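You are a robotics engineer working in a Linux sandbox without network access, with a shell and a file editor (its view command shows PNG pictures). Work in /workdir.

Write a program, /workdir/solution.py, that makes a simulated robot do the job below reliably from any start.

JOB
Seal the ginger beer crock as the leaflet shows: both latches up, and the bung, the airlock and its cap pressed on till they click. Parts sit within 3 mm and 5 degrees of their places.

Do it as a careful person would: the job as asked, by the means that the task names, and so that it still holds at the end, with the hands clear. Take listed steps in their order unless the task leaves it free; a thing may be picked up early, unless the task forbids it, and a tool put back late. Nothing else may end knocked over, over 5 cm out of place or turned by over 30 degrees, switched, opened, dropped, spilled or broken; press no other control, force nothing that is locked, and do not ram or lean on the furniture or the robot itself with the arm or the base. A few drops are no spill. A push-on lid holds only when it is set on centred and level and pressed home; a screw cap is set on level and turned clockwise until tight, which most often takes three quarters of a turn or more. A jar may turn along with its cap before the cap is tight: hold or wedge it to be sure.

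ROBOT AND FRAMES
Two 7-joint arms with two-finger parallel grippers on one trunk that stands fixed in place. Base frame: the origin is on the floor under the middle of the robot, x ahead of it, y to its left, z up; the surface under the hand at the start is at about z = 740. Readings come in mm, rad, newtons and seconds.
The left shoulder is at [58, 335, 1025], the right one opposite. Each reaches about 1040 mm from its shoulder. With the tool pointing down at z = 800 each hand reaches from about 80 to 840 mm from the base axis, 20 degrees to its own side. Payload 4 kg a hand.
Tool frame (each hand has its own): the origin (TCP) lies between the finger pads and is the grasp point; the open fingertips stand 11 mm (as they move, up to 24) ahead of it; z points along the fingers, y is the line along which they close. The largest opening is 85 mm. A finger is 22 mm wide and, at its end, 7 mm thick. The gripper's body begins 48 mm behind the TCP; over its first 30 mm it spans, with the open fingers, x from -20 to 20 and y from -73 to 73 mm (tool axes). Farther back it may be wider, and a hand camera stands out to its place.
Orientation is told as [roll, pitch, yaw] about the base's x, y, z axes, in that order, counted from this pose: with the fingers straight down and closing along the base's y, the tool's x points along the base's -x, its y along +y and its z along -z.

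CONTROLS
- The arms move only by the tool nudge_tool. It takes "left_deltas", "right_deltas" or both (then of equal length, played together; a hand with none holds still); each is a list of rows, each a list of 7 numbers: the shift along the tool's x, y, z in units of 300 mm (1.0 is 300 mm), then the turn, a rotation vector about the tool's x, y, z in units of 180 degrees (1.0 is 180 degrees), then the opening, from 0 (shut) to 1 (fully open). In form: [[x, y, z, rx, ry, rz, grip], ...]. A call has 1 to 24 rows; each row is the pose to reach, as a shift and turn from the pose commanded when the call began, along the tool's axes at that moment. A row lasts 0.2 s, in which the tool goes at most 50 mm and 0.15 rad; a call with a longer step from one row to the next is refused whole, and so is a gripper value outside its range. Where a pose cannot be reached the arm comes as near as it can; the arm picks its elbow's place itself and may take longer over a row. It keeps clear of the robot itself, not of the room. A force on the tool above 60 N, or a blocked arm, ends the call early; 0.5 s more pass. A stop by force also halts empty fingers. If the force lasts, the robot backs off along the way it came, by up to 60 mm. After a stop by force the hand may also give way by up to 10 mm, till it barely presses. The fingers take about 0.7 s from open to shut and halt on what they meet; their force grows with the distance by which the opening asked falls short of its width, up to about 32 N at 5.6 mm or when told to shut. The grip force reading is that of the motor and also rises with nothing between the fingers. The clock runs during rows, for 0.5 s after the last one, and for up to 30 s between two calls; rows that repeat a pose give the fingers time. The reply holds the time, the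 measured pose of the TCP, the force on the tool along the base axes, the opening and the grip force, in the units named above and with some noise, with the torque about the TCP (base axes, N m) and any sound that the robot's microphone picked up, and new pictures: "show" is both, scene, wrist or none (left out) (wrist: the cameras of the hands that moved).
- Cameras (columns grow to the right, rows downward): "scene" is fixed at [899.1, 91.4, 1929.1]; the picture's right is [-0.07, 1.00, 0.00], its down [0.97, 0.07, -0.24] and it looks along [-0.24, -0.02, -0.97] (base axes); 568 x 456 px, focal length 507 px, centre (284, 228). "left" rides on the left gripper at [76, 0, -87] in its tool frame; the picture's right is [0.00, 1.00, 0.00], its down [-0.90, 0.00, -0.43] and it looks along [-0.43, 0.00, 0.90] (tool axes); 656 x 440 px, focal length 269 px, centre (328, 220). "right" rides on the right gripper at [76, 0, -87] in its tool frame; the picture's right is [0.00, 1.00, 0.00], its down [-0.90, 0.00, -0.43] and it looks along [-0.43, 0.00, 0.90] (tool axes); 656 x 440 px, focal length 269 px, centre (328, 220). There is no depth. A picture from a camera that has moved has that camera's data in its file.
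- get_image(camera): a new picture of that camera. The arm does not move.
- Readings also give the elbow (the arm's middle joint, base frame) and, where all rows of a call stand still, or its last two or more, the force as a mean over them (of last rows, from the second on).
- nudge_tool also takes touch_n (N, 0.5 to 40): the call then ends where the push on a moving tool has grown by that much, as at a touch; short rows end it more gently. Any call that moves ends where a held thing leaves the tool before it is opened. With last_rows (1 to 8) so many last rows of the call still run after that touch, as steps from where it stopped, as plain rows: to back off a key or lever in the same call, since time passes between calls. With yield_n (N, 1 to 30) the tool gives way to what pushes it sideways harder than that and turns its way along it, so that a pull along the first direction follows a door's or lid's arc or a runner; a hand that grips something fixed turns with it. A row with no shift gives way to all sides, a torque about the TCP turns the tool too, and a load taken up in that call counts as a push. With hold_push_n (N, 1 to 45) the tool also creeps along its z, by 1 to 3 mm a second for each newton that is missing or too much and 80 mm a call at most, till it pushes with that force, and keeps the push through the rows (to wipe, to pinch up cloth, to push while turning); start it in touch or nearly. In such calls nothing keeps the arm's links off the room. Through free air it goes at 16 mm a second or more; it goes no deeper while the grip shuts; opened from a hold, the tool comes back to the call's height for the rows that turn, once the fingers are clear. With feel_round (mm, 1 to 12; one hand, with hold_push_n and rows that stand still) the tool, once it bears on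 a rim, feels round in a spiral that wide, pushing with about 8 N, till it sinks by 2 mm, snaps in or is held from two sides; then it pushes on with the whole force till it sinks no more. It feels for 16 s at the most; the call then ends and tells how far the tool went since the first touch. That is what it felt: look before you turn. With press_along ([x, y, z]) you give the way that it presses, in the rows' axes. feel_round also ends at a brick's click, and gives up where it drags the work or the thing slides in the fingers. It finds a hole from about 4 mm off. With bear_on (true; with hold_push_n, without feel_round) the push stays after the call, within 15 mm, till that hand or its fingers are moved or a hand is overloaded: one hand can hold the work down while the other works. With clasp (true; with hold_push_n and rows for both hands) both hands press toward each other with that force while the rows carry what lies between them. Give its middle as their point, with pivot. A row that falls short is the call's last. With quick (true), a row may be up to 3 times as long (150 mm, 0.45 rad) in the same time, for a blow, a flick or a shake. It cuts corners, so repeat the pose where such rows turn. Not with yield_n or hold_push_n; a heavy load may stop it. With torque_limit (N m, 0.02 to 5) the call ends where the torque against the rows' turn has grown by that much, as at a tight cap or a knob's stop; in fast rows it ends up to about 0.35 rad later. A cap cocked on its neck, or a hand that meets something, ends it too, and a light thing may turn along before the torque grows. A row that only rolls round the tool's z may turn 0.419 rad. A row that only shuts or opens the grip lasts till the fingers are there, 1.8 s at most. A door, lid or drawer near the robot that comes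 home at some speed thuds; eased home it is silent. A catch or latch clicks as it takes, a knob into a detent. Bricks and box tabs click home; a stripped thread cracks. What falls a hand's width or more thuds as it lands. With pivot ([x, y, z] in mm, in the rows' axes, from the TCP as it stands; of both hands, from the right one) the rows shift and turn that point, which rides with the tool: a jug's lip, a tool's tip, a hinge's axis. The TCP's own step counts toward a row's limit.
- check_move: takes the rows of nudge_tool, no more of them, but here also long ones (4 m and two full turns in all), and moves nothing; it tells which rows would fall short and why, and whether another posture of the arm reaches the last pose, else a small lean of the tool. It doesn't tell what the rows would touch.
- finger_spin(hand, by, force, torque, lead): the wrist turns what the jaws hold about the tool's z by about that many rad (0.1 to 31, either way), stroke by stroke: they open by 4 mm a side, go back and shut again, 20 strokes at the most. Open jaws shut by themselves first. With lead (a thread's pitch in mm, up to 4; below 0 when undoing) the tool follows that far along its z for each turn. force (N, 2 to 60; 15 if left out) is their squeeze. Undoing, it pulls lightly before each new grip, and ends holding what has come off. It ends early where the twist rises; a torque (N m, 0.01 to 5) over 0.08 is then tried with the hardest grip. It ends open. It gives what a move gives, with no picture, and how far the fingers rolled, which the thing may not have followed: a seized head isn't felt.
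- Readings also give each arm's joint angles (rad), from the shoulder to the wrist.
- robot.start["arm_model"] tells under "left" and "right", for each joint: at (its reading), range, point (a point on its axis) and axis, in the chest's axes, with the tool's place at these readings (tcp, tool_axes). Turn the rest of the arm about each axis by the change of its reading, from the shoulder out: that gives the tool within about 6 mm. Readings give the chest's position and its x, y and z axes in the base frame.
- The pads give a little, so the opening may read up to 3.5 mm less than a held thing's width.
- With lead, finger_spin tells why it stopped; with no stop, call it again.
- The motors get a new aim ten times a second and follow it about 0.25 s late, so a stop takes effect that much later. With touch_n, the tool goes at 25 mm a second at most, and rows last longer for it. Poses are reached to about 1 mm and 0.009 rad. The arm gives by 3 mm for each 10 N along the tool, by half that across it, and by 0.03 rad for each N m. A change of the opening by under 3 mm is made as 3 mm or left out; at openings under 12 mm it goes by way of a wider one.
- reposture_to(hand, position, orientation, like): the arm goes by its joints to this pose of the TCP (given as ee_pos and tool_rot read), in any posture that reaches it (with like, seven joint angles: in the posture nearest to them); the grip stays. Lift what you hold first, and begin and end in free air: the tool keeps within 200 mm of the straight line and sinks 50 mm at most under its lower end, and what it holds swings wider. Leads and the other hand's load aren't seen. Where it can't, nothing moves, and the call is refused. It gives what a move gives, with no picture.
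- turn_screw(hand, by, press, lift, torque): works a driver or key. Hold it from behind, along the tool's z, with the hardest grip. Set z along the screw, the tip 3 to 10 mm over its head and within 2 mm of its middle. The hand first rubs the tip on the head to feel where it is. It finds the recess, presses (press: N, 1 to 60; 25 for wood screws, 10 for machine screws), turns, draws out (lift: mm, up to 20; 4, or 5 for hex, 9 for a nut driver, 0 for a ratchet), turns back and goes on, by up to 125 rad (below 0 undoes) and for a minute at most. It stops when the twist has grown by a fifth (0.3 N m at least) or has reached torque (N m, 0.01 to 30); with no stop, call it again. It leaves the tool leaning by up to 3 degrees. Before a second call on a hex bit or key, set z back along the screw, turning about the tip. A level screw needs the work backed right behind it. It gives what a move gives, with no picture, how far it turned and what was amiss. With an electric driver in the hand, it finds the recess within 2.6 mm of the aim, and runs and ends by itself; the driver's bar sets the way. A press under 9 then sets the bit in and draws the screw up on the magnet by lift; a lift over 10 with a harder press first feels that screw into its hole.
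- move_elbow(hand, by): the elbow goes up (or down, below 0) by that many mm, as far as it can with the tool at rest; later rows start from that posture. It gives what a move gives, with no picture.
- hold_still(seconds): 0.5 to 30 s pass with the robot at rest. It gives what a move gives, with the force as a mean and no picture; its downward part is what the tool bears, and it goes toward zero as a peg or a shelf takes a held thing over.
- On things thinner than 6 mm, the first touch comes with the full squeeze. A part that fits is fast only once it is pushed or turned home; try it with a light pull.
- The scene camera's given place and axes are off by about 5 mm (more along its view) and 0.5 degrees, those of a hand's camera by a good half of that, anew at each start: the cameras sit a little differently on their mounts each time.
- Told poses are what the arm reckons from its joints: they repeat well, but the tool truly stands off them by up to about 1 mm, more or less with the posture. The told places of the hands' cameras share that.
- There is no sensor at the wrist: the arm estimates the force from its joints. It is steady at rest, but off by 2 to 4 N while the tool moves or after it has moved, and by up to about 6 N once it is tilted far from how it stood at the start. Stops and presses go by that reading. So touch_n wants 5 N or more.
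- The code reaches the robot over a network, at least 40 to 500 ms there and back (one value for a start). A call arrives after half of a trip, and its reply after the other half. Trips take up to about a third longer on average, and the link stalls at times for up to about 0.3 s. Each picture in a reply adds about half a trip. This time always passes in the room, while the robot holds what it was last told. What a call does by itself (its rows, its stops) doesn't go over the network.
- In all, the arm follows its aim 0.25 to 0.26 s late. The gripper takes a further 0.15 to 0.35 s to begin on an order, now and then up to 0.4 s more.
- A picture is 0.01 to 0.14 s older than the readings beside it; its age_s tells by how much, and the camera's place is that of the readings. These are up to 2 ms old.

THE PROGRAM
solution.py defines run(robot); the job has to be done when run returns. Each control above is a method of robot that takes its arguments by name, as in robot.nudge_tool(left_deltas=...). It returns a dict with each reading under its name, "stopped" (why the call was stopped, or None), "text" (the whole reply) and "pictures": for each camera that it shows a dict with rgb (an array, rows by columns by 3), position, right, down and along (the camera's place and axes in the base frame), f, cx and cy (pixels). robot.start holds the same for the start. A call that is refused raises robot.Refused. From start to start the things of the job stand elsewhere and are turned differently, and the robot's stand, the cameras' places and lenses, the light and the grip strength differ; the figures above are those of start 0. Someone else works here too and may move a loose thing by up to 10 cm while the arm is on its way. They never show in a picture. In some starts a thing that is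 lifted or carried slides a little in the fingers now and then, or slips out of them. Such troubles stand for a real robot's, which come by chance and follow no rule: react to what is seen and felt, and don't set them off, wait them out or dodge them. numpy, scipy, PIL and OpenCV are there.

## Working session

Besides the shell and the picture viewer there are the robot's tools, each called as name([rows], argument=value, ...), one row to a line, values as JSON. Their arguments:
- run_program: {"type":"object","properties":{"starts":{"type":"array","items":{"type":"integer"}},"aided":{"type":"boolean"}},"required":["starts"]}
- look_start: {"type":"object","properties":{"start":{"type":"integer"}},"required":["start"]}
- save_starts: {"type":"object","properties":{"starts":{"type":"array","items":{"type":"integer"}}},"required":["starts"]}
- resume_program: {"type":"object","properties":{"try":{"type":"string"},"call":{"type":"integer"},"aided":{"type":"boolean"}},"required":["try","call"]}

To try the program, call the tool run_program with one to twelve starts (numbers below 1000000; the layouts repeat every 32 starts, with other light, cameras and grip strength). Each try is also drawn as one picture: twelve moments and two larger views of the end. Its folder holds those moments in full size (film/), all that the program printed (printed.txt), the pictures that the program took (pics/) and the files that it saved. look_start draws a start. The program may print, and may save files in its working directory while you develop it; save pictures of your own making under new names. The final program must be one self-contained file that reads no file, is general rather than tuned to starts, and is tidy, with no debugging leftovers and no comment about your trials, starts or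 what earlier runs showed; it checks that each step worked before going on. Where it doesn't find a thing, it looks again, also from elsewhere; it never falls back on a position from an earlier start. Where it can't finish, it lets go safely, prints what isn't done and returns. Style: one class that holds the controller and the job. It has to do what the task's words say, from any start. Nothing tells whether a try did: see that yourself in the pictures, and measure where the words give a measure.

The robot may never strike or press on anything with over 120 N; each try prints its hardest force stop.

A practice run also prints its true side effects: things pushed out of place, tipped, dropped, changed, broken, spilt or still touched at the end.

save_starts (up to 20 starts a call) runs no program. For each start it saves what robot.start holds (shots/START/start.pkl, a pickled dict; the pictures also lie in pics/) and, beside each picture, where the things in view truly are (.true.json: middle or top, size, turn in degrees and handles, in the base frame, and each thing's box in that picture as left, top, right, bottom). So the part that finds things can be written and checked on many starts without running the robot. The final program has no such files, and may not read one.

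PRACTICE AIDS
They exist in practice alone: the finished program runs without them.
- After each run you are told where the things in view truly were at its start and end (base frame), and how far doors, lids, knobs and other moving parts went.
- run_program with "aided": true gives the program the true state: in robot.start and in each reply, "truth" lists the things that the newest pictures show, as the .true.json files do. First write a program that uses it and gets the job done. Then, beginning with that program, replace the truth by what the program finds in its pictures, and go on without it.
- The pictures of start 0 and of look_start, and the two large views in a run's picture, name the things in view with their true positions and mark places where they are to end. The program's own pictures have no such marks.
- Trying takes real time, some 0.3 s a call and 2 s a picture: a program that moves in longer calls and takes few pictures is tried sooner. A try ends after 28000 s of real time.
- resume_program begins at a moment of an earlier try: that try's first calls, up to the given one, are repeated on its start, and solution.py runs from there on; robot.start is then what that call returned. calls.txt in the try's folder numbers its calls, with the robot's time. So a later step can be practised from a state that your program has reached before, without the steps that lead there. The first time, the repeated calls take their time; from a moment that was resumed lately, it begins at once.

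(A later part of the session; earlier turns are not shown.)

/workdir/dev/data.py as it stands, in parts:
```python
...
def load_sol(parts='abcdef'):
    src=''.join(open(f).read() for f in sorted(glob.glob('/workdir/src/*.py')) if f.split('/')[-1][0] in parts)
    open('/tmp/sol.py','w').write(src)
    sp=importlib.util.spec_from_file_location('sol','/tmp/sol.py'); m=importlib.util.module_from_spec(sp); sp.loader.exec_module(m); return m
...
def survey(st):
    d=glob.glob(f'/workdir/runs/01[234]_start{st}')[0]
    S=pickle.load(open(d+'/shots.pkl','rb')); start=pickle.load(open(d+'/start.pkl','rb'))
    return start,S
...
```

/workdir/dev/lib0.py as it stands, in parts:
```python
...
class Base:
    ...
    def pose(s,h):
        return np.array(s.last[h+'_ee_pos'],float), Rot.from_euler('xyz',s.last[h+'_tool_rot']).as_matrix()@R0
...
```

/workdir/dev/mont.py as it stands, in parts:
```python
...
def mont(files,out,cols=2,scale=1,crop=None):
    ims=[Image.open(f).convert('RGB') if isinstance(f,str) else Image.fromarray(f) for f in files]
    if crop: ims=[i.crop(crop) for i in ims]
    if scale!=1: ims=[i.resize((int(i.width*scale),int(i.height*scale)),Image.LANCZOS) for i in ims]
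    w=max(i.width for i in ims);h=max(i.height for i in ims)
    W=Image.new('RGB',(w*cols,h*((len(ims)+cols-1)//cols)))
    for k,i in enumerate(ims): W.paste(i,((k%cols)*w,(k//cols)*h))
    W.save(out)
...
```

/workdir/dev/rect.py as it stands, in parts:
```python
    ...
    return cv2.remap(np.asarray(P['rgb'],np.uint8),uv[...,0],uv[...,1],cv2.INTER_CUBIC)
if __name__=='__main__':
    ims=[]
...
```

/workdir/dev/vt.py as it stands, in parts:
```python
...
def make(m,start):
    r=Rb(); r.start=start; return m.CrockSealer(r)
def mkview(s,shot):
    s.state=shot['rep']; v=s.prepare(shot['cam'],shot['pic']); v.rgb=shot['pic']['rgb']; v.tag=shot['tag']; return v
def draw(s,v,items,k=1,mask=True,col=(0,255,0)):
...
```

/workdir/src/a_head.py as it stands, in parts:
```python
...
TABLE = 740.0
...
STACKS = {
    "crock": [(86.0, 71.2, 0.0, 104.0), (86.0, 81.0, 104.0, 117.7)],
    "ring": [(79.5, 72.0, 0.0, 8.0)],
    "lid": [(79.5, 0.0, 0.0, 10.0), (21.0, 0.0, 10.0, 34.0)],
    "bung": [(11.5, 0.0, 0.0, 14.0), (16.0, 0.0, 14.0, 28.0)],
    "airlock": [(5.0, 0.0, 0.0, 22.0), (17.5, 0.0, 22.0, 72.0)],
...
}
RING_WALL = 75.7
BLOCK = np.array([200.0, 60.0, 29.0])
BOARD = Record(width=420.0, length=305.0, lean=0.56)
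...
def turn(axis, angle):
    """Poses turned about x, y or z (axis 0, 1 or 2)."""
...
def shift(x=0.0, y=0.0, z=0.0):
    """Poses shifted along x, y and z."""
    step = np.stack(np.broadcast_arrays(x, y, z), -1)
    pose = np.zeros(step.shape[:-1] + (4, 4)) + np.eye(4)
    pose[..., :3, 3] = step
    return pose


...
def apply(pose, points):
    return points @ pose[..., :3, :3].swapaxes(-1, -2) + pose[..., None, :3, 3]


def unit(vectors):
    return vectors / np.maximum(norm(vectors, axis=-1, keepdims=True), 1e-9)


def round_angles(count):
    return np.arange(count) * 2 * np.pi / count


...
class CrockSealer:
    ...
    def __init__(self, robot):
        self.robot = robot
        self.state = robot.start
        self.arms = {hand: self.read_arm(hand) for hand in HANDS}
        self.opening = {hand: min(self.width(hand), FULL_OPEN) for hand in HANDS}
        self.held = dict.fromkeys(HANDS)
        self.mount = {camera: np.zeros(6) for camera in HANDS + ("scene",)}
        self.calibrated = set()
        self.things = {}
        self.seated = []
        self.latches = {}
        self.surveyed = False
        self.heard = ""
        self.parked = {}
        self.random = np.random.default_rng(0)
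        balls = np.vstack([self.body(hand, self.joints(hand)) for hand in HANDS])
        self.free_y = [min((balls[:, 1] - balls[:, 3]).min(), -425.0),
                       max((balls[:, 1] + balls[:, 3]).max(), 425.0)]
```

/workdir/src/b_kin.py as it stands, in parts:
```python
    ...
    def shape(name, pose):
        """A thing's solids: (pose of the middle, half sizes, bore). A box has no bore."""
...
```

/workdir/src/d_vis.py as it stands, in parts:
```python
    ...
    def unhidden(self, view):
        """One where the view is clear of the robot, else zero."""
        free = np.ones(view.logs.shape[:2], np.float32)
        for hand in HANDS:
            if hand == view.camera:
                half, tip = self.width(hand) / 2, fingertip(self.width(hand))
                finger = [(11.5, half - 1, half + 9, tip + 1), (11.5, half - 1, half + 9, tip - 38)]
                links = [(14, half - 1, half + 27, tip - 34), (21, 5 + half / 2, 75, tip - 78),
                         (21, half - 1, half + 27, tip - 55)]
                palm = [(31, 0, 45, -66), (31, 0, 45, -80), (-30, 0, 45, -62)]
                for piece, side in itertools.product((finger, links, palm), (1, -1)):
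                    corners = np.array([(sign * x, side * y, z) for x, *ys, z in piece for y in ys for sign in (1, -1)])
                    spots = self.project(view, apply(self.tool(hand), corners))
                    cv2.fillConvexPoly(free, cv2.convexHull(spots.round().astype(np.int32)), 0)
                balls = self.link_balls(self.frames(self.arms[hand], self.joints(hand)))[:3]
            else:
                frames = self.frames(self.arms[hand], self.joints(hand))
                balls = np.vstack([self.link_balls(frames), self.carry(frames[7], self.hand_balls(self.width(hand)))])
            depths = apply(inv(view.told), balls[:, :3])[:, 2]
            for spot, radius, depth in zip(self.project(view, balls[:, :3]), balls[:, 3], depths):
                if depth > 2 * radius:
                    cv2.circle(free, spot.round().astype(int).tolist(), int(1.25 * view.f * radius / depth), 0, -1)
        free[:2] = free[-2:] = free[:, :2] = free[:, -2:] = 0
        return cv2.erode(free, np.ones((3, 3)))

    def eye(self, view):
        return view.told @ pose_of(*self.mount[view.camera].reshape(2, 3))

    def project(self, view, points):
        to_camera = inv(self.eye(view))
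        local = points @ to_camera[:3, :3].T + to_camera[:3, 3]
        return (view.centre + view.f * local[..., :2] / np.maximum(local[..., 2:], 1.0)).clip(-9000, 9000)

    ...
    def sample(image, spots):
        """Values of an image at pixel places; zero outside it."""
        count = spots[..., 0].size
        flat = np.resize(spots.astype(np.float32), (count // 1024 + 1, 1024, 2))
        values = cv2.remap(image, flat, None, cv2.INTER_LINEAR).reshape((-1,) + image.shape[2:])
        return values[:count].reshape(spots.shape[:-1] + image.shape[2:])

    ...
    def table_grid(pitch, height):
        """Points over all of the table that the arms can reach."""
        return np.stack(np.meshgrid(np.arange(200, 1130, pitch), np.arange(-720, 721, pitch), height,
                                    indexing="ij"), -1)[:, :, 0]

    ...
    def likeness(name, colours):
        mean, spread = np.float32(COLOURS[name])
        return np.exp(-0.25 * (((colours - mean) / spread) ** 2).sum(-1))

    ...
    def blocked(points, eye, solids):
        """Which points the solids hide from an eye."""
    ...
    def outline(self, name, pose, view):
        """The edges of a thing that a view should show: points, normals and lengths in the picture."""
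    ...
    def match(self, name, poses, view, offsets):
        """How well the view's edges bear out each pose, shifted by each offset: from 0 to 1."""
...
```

View /workdir/m.png

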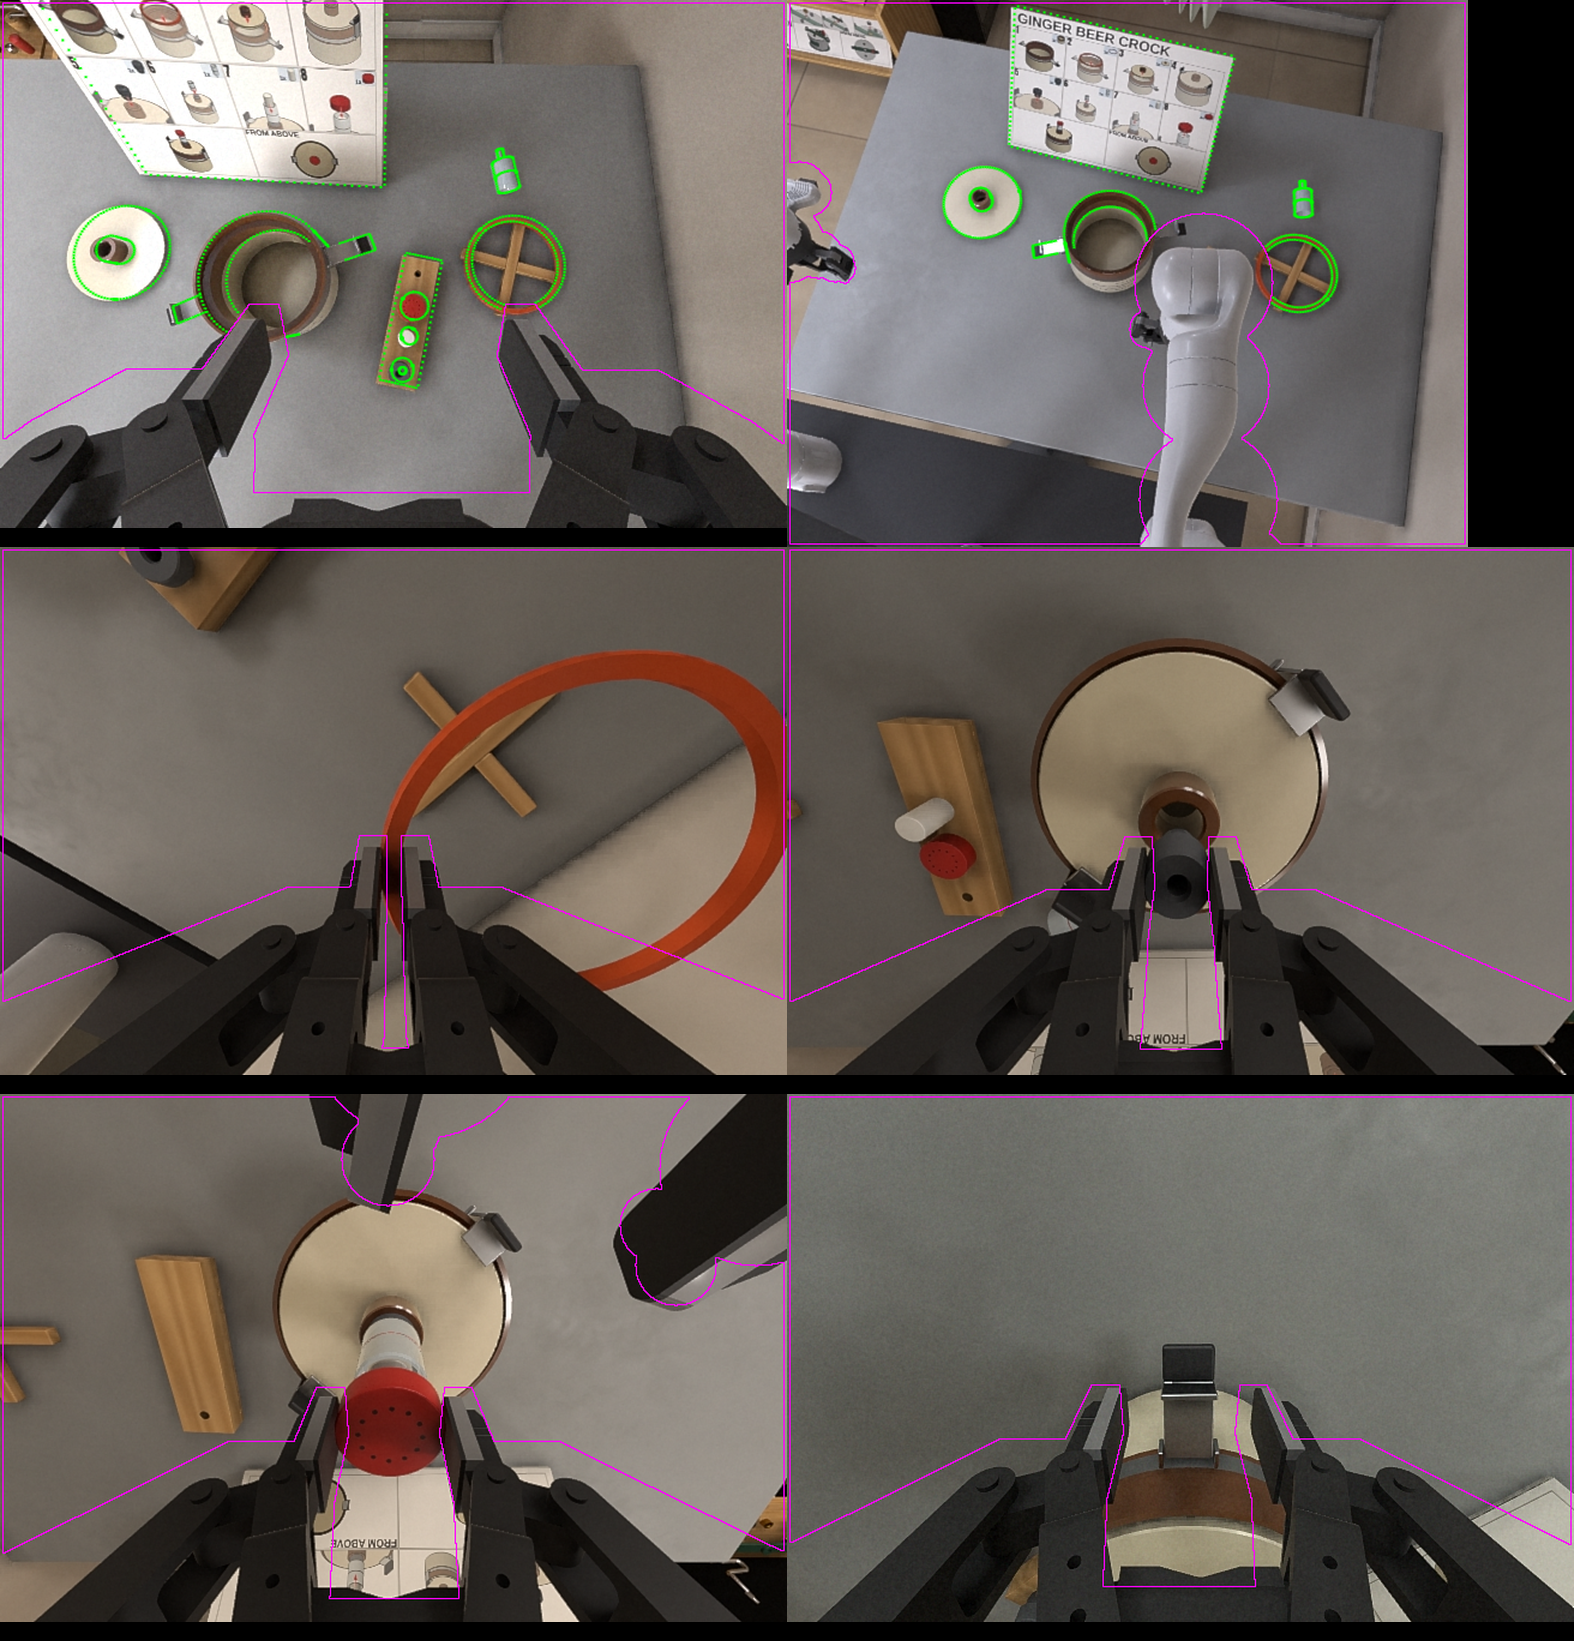

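```bash
cd /workdir && python3 - <<'E'
p='src/d_vis.py'; s=open(p).read()
s=s.replace('''                links = [(14, half - 1, half + 27, tip - 34), (21, 5 + half / 2, 75, tip - 78),
                         (21, half - 1, half + 27, tip - 55)]''','''                links = [(12, half, half + 17, tip - 35), (21, 8 + half / 2, 70, tip - 78),
                         (19, half, half + 25, tip - 55)]''').replace("(11.5, half - 1, half + 9, tip + 1), (11.5, half - 1, half + 9, tip - 38)","(11.5, half, half + 9, tip + 1), (11.5, half, half + 9, tip - 38)")
open(p,'w').write(s)
E
cat > src/d_vis2.py <<'E'
    # ------------------------------------------------------------------ finding things

    @staticmethod
    def flat_offsets(reach, pitch):
        """Shifts along x and y, on a grid."""
        steps = np.arange(-reach, reach + pitch / 2, pitch)
        return np.array([(x, y, 0) for x in steps for y in steps if np.hypot(x, y) <= reach + pitch / 2])

    def agree(self, name, poses, views, reach):
        """Of several poses, each shifted on the level by up to reach, the one that the views bear out best."""
        poses = np.array(poses)
        totals, weights, shifts = np.zeros(len(poses)), np.zeros(len(poses)), np.zeros((len(poses), 3))
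        for view in views:
            pixel = norm(self.eye(view)[:3, 3] - poses[0, :3, 3]) / view.f
            if self.outline(name, poses[0], view).share < 0.15:
                continue
            offsets = self.flat_offsets(reach * (1.5 if view.camera == "scene" else 1), max(1.2 * pixel, reach / 10))
            scores, shares = self.match(name, poses, view, offsets)
            weight = shares * min(2 / pixel, 2)
            totals += weight * scores.max(1)
            weights += weight
            shifts += (weight * scores.max(1))[:, None] * offsets[scores.argmax(1)]
        scores = totals / (weights + 0.3)
        best = scores.argmax()
        return Record(score=scores[best], pose=shift(*shifts[best] / max(totals[best], 1e-6)) @ poses[best])

    def blobs(self, name, views, height, region):
        """The places, best first, where the views have a patch of a thing's colour and size at a height."""
        pitch = 4.0
        grid = self.table_grid(pitch, height)
        coarse = grid[1::3, 1::3]
        solids = self.solids(skip=set(self.things) - {"leaflet", "crock", "lid"} | {name})
        sums, counts = np.zeros(grid.shape[:2]), np.zeros(grid.shape[:2])
        for view in views:
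            spots = self.project(view, grid)
            hidden = self.blocked(coarse.reshape(-1, 3), self.eye(view)[:3, 3], solids).reshape(coarse.shape[:2])
            shown = self.sample(view.free, spots) * cv2.resize(np.float32(~hidden), grid.shape[1::-1])
            colours = self.sample(view.colour, spots)
            if name == "airlock":
                coded = (colours * shown[..., None] * 150 + 128).clip(0, 255).astype(np.uint8)
                colours = colours - (cv2.medianBlur(coded, 31) - 128.0) / 150
            sums += shown * self.likeness(name, colours)
            counts += shown
        x, y = np.mgrid[-30:31, -30:31] * pitch
        outer = {"block": BLOCK[1] / 2, "airlock": 18}.get(name) or max(tube[0] for tube in STACKS[name])
        inner = {"crock": 70, "ring": 71, "lid": 30}.get(name, -1)
        strength = np.full(sums.shape, -1.0)
        for yaw in round_angles(24)[:12] if name == "block" else [None]:
            if yaw is None:
                radius = np.hypot(x, y)
            else:
                radius = np.maximum(np.abs(x * np.cos(yaw) + y * np.sin(yaw)) - (BLOCK[0] - BLOCK[1]) / 2,
                                    np.abs(y * np.cos(yaw) - x * np.sin(yaw)))
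            core, halo = (np.float64(mask) / mask.sum() for mask in (
                (radius > inner) & (radius <= outer), (radius > outer + 10) & (radius <= outer + 22)))
            means = [cv2.filter2D(sums, -1, mask) / (cv2.filter2D(counts, -1, mask) + 0.3) for mask in (core, halo)]
            strength = np.maximum(strength, means[0] - means[1])
        strength *= region(grid)
        places = []
        while len(places) < 5 and strength.max() > 0.07 + 0.3 * (places[0][1] if places else 0):
            peak = grid[np.unravel_index(strength.argmax(), strength.shape)]
            places.append((peak, strength.max()))
            strength[norm(grid - peak, axis=-1) < outer + 12] = 0
        return places

    def supports(self, name):
        """What a thing may rest on: (height, test whether points lie over it)."""
        supports = [(TABLE + 12 * (name == "ring"), lambda grid: True)]
        if name in SMALL and "block" in self.things:
            to_block = inv(self.things["block"])
            supports.append((TABLE + BLOCK[2], lambda grid: (np.abs(apply(to_block, grid))[..., :2] < BLOCK[:2] / 2).all(-1)))
        return supports

    def ways_to_rest(self, name):
        """The poses in which a thing may rest on a level face, with its middle over the origin."""
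        if name == "block":
            return list(turn(2, round_angles(72)[:36]))
        poses = [] if name == "airlock" else [np.eye(4)]
        if name == "airlock" or name in SMALL and name in self.fallen:
            radius, _, _, length = STACKS[name][-1]
            poses += list(turn(2, round_angles(30)) @ shift(z=radius) @ turn(1, np.pi / 2) @ shift(z=-length / 2))
        return poses

    def find(self, name, views):
        """Search the views for a thing; gives the pose that fits best and its score."""
        views = [view for view in views if view.free.any()]
        ways = np.array(self.ways_to_rest(name))
        top = {"block": BLOCK[2], "airlock": 17.5, "lid": 10, "crock": 110}.get(name) or STACKS[name][-1][3] - 4
        found = [Record(score=0.0, pose=None)]
        for height, region in self.supports(name):
            for place, strength in self.blobs(name, views, height + top, region):
                result = self.agree(name, shift(place[0], place[1], height) @ ways, views, 10)
                result.score *= min(strength + 0.6, 1)
                found.append(result)
        if name == "airlock" and "block" in self.things:
            found.append(self.agree(name, self.things["block"] @ shift(np.array([-75, 75]), 0, BLOCK[2] - 22), views, 6))
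        found.sort(key=lambda result: -result.score)
        found[0].rest = [round(r.score, 2) for r in found[1:3]]
        return found[0]

    def find_leaflet(self, views):
        """The leaflet is the one large patch of white paper that is full of print."""
        maps = []
        for view in views:
            print_density = cv2.blur(norm(view.edges, axis=-1), (25, 25))
            paper = cv2.blur(self.likeness("leaflet", view.colour) * view.free, (15, 15))
            maps.append(np.float32((np.minimum(paper / 0.5, 1) * np.minimum(print_density / 0.3, 1) - 0.45) * view.free))
        face = np.array([(u, v, 0) for u in np.linspace(-0.43, 0.43, 6) * BOARD.width
                         for v in np.linspace(0.1, 0.9, 5) * BOARD.length])
        tilt = turn(0, np.pi / 2 - BOARD.lean)

        def best(places, yaws):
            scores = np.zeros((len(yaws), len(places)))
            for (i, yaw), (view, image) in itertools.product(enumerate(yaws), zip(views, maps)):
                board = turn(2, yaw) @ tilt
                facing = unit(self.eye(view)[:3, 3] - places - board[:3, 1] * BOARD.length / 2) @ board[:3, 2]
                spots = self.project(view, places[:, None] + apply(board, face))
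                scores[i] += self.sample(image, spots).mean(1) * np.clip(facing * 4, 0, 1)
            i, j = np.unravel_index(scores.argmax(), scores.shape)
            return places[j], yaws[i], scores.max()

        place, yaw, _ = best(self.table_grid(40.0, TABLE)[:, 4:-4].reshape(-1, 3), round_angles(24))
        place, yaw, strength = best(place + self.flat_offsets(50, 10), yaw + np.radians(np.arange(-15, 16, 3)))
        result = self.agree("leaflet", shift(*place) @ turn(2, yaw + np.radians(np.arange(-10, 11, 1.0))), views, 35)
        result.rest = strength
        return result

E
sed -i 's/^RING_WALL = 75.7/SMALL = ("bung", "airlock", "float", "cap")\nRING_WALL = 75.7/; s/        self.seated = \[\]/        self.seated = []\n        self.fallen = set()/' src/a_head.py
cat > t9.py <<'E'
from dev.vt import *
import time
from multiprocessing import Pool
m=load_sol()
def one(st):
    start,S=survey(st); P=poses(m,S[0]['T']); s=make(m,start); t=time.time()
    V=[mkview(s,x) for x in S if x['tag']!='park' or x['cam']=='scene']; out=f'{st} '
    for n in('leaflet','crock','lid','ring','block','cap','float','bung','airlock'):
        r=s.find_leaflet(V) if n=='leaflet' else s.find(n,V)
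        if r.pose is None: out+=n[:3]+' NONE | '; continue
        s.things[n]=r.pose
        e='?' if n not in P else '%.0f'%np.linalg.norm(r.pose[:3,3]-P[n][:3,3]) if n!='airlock' else '%.0f/%.0f'%(np.linalg.norm((r.pose-P[n])[:3]@[0,0,36,1]),np.degrees(np.arccos(np.clip(r.pose[:3,2]@P[n][:3,2],-1,1))))
        rest=r.rest if n=='leaflet' else (r.rest+[0])[0]
        out+=f'{n[:3]} {e} {r.score*100:.0f}/{rest*100:.0f} | '
    im=[draw(s,v,[(n,p) for n,p in s.things.items()],mask=False) for v in V[3:]]
    return out+'%.0fs'%(time.time()-t),im
if __name__=='__main__':
    sts=[int(a) for a in sys.argv[1:]] or range(32,64)
    cv2.setNumThreads(1)
    with Pool(2) as p: R=p.map(one,sts)
    for o,_ in R: print(o)
    mont(sum([i for _,i in R[:4]],[]),'m.png',3,.9)
E
export OMP_NUM_THREADS=1 OPENBLAS_NUM_THREADS=1; time python3 t9.py
```

```text
32 lea 3 67/124 | cro 4 68/0 | lid 3 85/0 | rin 4 76/0 | blo 32 30/19 | cap 4 67/31 | flo 4 61/24 | bun 3 57/30 | air 22/177 32/28 | 7s
33 lea ? 73/211 | cro 5 71/0 | lid 4 69/10 | rin 8 80/0 | blo 8 58/34 | cap 7 57/0 | flo 4 68/30 | bun 4 63/38 | air 6/2 33/33 | 5s
34 lea ? 69/184 | cro 5 72/6 | lid 1 86/0 | rin 6 78/0 | blo 1 56/37 | cap 3 66/22 | flo 2 68/30 | bun 2 65/37 | air 2/3 48/39 | 5s
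35 lea ? 60/185 | cro 4 75/0 | lid 4 87/0 | rin 5 79/0 | blo 4 62/38 | cap 3 66/0 | flo 3 69/33 | bun 3 64/30 | air 23/175 29/28 | 5s
36 lea 8 68/196 | cro 1 59/8 | lid 1 88/0 | rin 2 78/0 | blo 0 53/34 | cap 1 63/17 | flo 2 62/31 | bun 1 58/32 | air 1/4 48/22 | 6s
37 lea 7 70/130 | cro 4 72/0 | lid 2 85/11 | rin 8 79/0 | blo 6 52/30 | cap 5 69/21 | flo 6 67/34 | bun 6 63/33 | air 5/2 54/41 | 5s
38 lea ? 63/175 | cro 4 71/15 | lid 4 82/0 | rin 4 73/0 | blo 5 57/34 | cap 3 56/0 | flo 4 58/32 | bun 3 60/34 | air 2/1 50/36 | 6s
39 lea ? 67/155 | cro 3 71/20 | lid 2 85/0 | rin 1 78/0 | blo 4 61/39 | cap 3 63/0 | flo 2 63/37 | bun 2 66/34 | air 187/90 36/31 | 5s
40 lea ? 71/191 | cro 4 75/0 | lid 2 85/0 | rin 4 79/0 | blo 4 59/25 | cap 5 63/0 | flo 4 63/34 | bun 4 62/38 | air 3/5 41/38 | 5s
41 lea ? 69/189 | cro 6 71/14 | lid 4 80/0 | rin 7 80/0 | blo 9 52/38 | cap 6 66/0 | flo 6 69/31 | bun 6 64/36 | air 6/5 44/33 | 5s
42 lea ? 61/188 | cro 6 68/0 | lid 3 85/0 | rin 11 70/0 | blo 975 24/21 | cap 42 38/0 | flo 41 49/23 | bun 39 49/35 | air 981/90 26/26 | 4s
43 lea ? 68/184 | cro 2 75/0 | lid 2 85/0 | rin 2 80/0 | blo 4 57/42 | cap 2 58/0 | flo 2 67/34 | bun 2 62/36 | air 2/3 55/40 | 5s
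44 lea ? 73/186 | cro 6 74/12 | lid 3 84/0 | rin 9 76/0 | blo 6 60/33 | cap 7 60/22 | flo 6 71/27 | bun 6 64/32 | air 402/90 38/36 | 5s
45 lea ? 40/173 | cro 4 74/8 | lid 1 84/0 | rin 3 75/0 | blo 4 59/38 | cap 3 62/0 | flo 3 70/37 | bun 3 61/35 | air 1/2 47/40 | 5s
46 lea ? 49/173 | cro 2 69/18 | lid 1 85/0 | rin 2 77/0 | blo 3 59/34 | cap 1 59/0 | flo 1 62/36 | bun 1 61/35 | air 2/6 49/39 | 5s
47 lea 9 67/208 | cro 2 79/13 | lid 2 85/0 | rin 2 78/0 | blo 2 65/37 | cap 2 64/0 | flo 2 70/39 | bun 2 67/36 | air 237/90 41/32 | 5s
48 lea ? 68/169 | cro 3 76/15 | lid 2 84/8 | rin 1 76/0 | blo 1 68/39 | cap 1 64/0 | flo 1 65/42 | bun 0 64/35 | air 1/1 51/34 | 5s
49 lea ? 69/189 | cro 4 72/0 | lid 4 84/0 | rin 1 78/0 | blo 3 67/40 | cap 2 70/0 | flo 4 69/39 | bun 2 69/36 | air 5/2 50/47 | 5s
50 lea ? 71/163 | cro 4 69/25 | lid 2 83/8 | rin 1 78/0 | blo 1 56/30 | cap 2 56/0 | flo 3 69/33 | bun 2 59/36 | air 4/3 46/43 | 5s
51 lea ? 71/221 | cro 5 65/0 | lid 7 86/8 | rin 0 74/0 | blo 3 51/27 | cap 3 61/15 | flo 1 68/32 | bun 3 63/41 | air 6/4 54/46 | 5s
52 lea ? 70/177 | cro 2 70/14 | lid 3 81/8 | rin 1 78/0 | blo 2 59/45 | cap 0 63/22 | flo 2 71/44 | bun 1 62/33 | air 2/3 45/33 | 5s
53 lea ? 45/173 | cro 2 70/0 | lid 2 84/0 | rin 2 81/0 | blo 2 64/54 | cap 2 61/15 | flo 0 65/35 | bun 0 61/36 | air 416/90 31/27 | 5s
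54 lea ? 73/168 | cro 7 64/12 | lid 4 86/0 | rin 9 74/0 | blo 5 64/33 | cap 4 59/0 | flo 2 64/40 | bun 2 61/31 | air 3/3 48/35 | 4s
55 lea ? 66/206 | cro 1 71/0 | lid 1 81/0 | rin 3 77/0 | blo 3 58/38 | cap 2 64/27 | flo 2 65/28 | bun 2 61/34 | air 3/0 56/33 | 5s
56 lea ? 66/166 | cro 5 74/0 | lid 2 86/0 | rin 7 80/0 | blo 5 61/36 | cap 5 65/0 | flo 5 65/36 | bun 5 59/37 | air 6/0 50/39 | 4s
57 lea ? 73/184 | cro 3 67/12 | lid 1 86/0 | rin 3 78/0 | blo 2 53/33 | cap 2 59/0 | flo 2 70/33 | bun 3 63/36 | air 2/5 38/33 | 5s
58 lea 3 70/197 | cro 1 78/16 | lid 1 83/9 | rin 2 79/0 | blo 1 57/30 | cap 3 61/0 | flo 2 69/34 | bun 2 64/37 | air 4/3 46/41 | 5s
59 lea ? 29/162 | cro 5 52/16 | lid 6 84/15 | rin 6 62/0 | blo 6 41/22 | cap 2 59/20 | flo 3 58/33 | bun 3 59/25 | air 4/1 39/30 | 5s
60 lea 3 67/204 | cro 2 78/0 | lid 2 85/0 | rin 2 76/0 | blo 1 61/35 | cap 2 70/21 | flo 1 70/32 | bun 1 66/34 | air 373/90 42/36 | 5s
61 lea ? 61/176 | cro 2 63/4 | lid 2 84/0 | rin 4 73/0 | blo 18 33/25 | cap 2 64/29 | flo 1 63/30 | bun 2 59/23 | air 6/5 50/42 | 5s
62 lea ? 55/154 | cro 2 79/21 | lid 2 85/0 | rin 2 82/0 | blo 3 59/19 | cap 2 59/0 | flo 3 62/39 | bun 3 62/35 | air 5/4 43/35 | 4s
63 lea ? 69/196 | cro 3 78/0 | lid 7 86/11 | rin 4 81/0 | blo 2 54/38 | cap 3 68/16 | flo 4 72/35 | bun 3 65/38 | air 5/5 46/38 | 5s
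real	1m22.936s
user	2m41.399s
sys	0m0.840s
```

```bash
cd /workdir; ls; wc -l src/*; cat src/a_head.py
```

```text
dev
l.png
m.png
m2.png
pics
runs
shots
solution.py
src
start0
t1.py
t2.py
t3.py
t4.py
t5.py
t6.py
t7.py
t8.py
t9.py
  154 src/a_head.py
  246 src/b_kin.py
   92 src/c_ctl.py
  197 src/d_vis.py
  127 src/d_vis2.py
  816 total
"""Seal the ginger beer crock: ring, lid, both latches, bung, airlock, float, cap.

Lengths are in mm and angles in rad. A pose is a 4x4 matrix in the base frame. The pose of a
round part has its origin in the middle of the part's foot and its z along the part's axis.
"""
import itertools
import warnings
from types import SimpleNamespace as Record

import cv2
import numpy as np
from numpy.linalg import inv, norm
from scipy.optimize import least_squares
from scipy.sparse.csgraph import dijkstra
from scipy.spatial.transform import Rotation

HANDS = ("left", "right")
TABLE = 740.0
UP = np.array([0.0, 0.0, 1.0])
DOWN = np.diag([-1.0, 1.0, -1.0, 1.0])
CAMERA = np.array([76.0, 0.0, -87.0])
CAMERA_PITCH = 0.445
FULL_OPEN = 85.0

# Each round thing is a stack of tubes: (radius, bore, from height, to height).
STACKS = {
    "crock": [(86.0, 71.2, 0.0, 104.0), (86.0, 81.0, 104.0, 117.7)],
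    "ring": [(79.5, 72.0, 0.0, 8.0)],
    "lid": [(79.5, 0.0, 0.0, 10.0), (21.0, 0.0, 10.0, 34.0)],
    "bung": [(11.5, 0.0, 0.0, 14.0), (16.0, 0.0, 14.0, 28.0)],
    "airlock": [(5.0, 0.0, 0.0, 22.0), (17.5, 0.0, 22.0, 72.0)],
    "float": [(11.5, 0.0, 0.0, 37.0)],
    "cap": [(21.0, 0.0, 0.0, 15.0)],
    "rest": [(98.0, 0.0, 0.0, 12.0)],
}

# The circles that show on each: (radius, height, facing). One that faces up (1) or down (-1)
# shows only against what lies behind it; one with 0 is a change of colour.
CIRCLES = {
    "crock": [(86.0, 117.4, 1), (71.2, 74.0, 0)],
    "ring": [(79.5, 8.0, 1), (79.5, 0.0, -1), (72.0, 8.0, -1), (72.0, 0.0, 1)],
    "lid": [(79.5, 9.3, 0), (21.0, 33.3, 1), (21.0, 10.0, 0)],
    "bung": [(15.7, 28.0, 1), (5.0, 28.0, 0), (16.0, 14.0, -1), (11.3, 0.0, -1)],
    "airlock": [(17.5, 72.0, 1), (17.5, 22.0, -1), (5.0, 0.0, -1), (17.6, 47.0, 0)],
    "float": [(11.5, 36.5, 1), (11.5, 0.0, -1)],
    "cap": [(21.0, 14.5, 1), (21.0, 0.0, -1)],
}

# Colours against the table's, as (log red/green, log blue/green, log brightness): mean and spread.
COLOURS = {
    "crock": ((0.26, -0.21, -0.6), (0.11, 0.11, 0.4)),
    "ring": ((0.66, -0.33, -0.42), (0.17, 0.13, 0.35)),
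    "lid": ((0.01, -0.09, 0.48), (0.07, 0.07, 0.22)),
    "block": ((0.2, -0.33, -0.15), (0.08, 0.09, 0.3)),
    "bung": ((-0.04, 0.05, -0.55), (0.08, 0.08, 0.25)),
    "airlock": ((-0.07, 0.05, 0.27), (0.06, 0.05, 0.16)),
    "float": ((0.0, -0.02, 0.45), (0.07, 0.06, 0.25)),
    "cap": ((1.08, -0.1, -0.62), (0.22, 0.12, 0.4)),
    "leaflet": ((0.0, -0.02, 0.5), (0.08, 0.08, 0.27)),
}

# How each part is fitted. seat: height of its foot over the crock's when in place; entry: the
# same where it first meets what takes it; width, middle: the width and height at which it is
# held; floor: the height on it that the fingertips stay above; squeeze: the opening asked.
PARTS = {
    "ring": Record(seat=104, entry=118, width=7.5, middle=5, floor=3.5, squeeze=0, drop=12.5),
    "lid": Record(seat=112, entry=118, width=42, middle=26, floor=14, squeeze=0, drop=0),
    "bung": Record(seat=132, entry=146, width=32, middle=23, floor=16, squeeze=0, drop=0),
    "airlock": Record(seat=138, entry=160, width=35, middle=47, floor=25, squeeze=0, drop=0),
    "float": Record(seat=166, entry=210, width=23, middle=33, floor=25, squeeze=20, drop=21),
    "cap": Record(seat=198, entry=210, width=42, middle=9, floor=3, squeeze=0, drop=0),
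}
SMALL = ("bung", "airlock", "float", "cap")
RING_WALL = 75.7
BLOCK = np.array([200.0, 60.0, 29.0])
BOARD = Record(width=420.0, length=305.0, lean=0.56)
LATCHES = ("first latch", "second latch")
LATCH = Record(radius=90.5, height=85.0, tab=48.0, open=np.radians(100))


def turn(axis, angle):
    """Poses turned about x, y or z (axis 0, 1 or 2)."""
    angle = np.asarray(angle, float)
    pose = np.zeros(angle.shape + (4, 4)) + np.eye(4)
    i, j = (axis + 1) % 3, (axis + 2) % 3
    pose[..., i, i] = pose[..., j, j] = np.cos(angle)
    pose[..., j, i] = np.sin(angle)
    pose[..., i, j] = -np.sin(angle)
    return pose


def shift(x=0.0, y=0.0, z=0.0):
    """Poses shifted along x, y and z."""
    step = np.stack(np.broadcast_arrays(x, y, z), -1)
    pose = np.zeros(step.shape[:-1] + (4, 4)) + np.eye(4)
    pose[..., :3, 3] = step
    return pose


def pose_of(position, rotation_vector=(0.0, 0.0, 0.0)):
    pose = shift(*position)
    pose[:3, :3] = Rotation.from_rotvec(rotation_vector).as_matrix()
    return pose


def step_of(pose):
    """The shift and the rotation vector of a pose."""
    return pose[:3, 3], Rotation.from_matrix(pose[:3, :3]).as_rotvec()


def apply(pose, points):
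    return points @ pose[..., :3, :3].swapaxes(-1, -2) + pose[..., None, :3, 3]


def unit(vectors):
    return vectors / np.maximum(norm(vectors, axis=-1, keepdims=True), 1e-9)


def round_angles(count):
    return np.arange(count) * 2 * np.pi / count


def hinge(values):
    return np.maximum(values, 0.0)


def fingertip(opening):
    """How far the fingertips stand ahead of the TCP."""
    return np.sqrt(57.15 ** 2 - (opening / 2 - 6) ** 2) - 33.15


class CrockSealer:
    """Plans and runs the arms, finds the things in the pictures and does the job."""

    def __init__(self, robot):
        self.robot = robot
        self.state = robot.start
        self.arms = {hand: self.read_arm(hand) for hand in HANDS}
        self.opening = {hand: min(self.width(hand), FULL_OPEN) for hand in HANDS}
        self.held = dict.fromkeys(HANDS)
        self.mount = {camera: np.zeros(6) for camera in HANDS + ("scene",)}
        self.calibrated = set()
        self.things = {}
        self.seated = []
        self.fallen = set()
        self.latches = {}
        self.surveyed = False
        self.heard = ""
        self.parked = {}
        self.random = np.random.default_rng(0)
        balls = np.vstack([self.body(hand, self.joints(hand)) for hand in HANDS])
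        self.free_y = [min((balls[:, 1] - balls[:, 3]).min(), -425.0),
                       max((balls[:, 1] + balls[:, 3]).max(), 425.0)]
```

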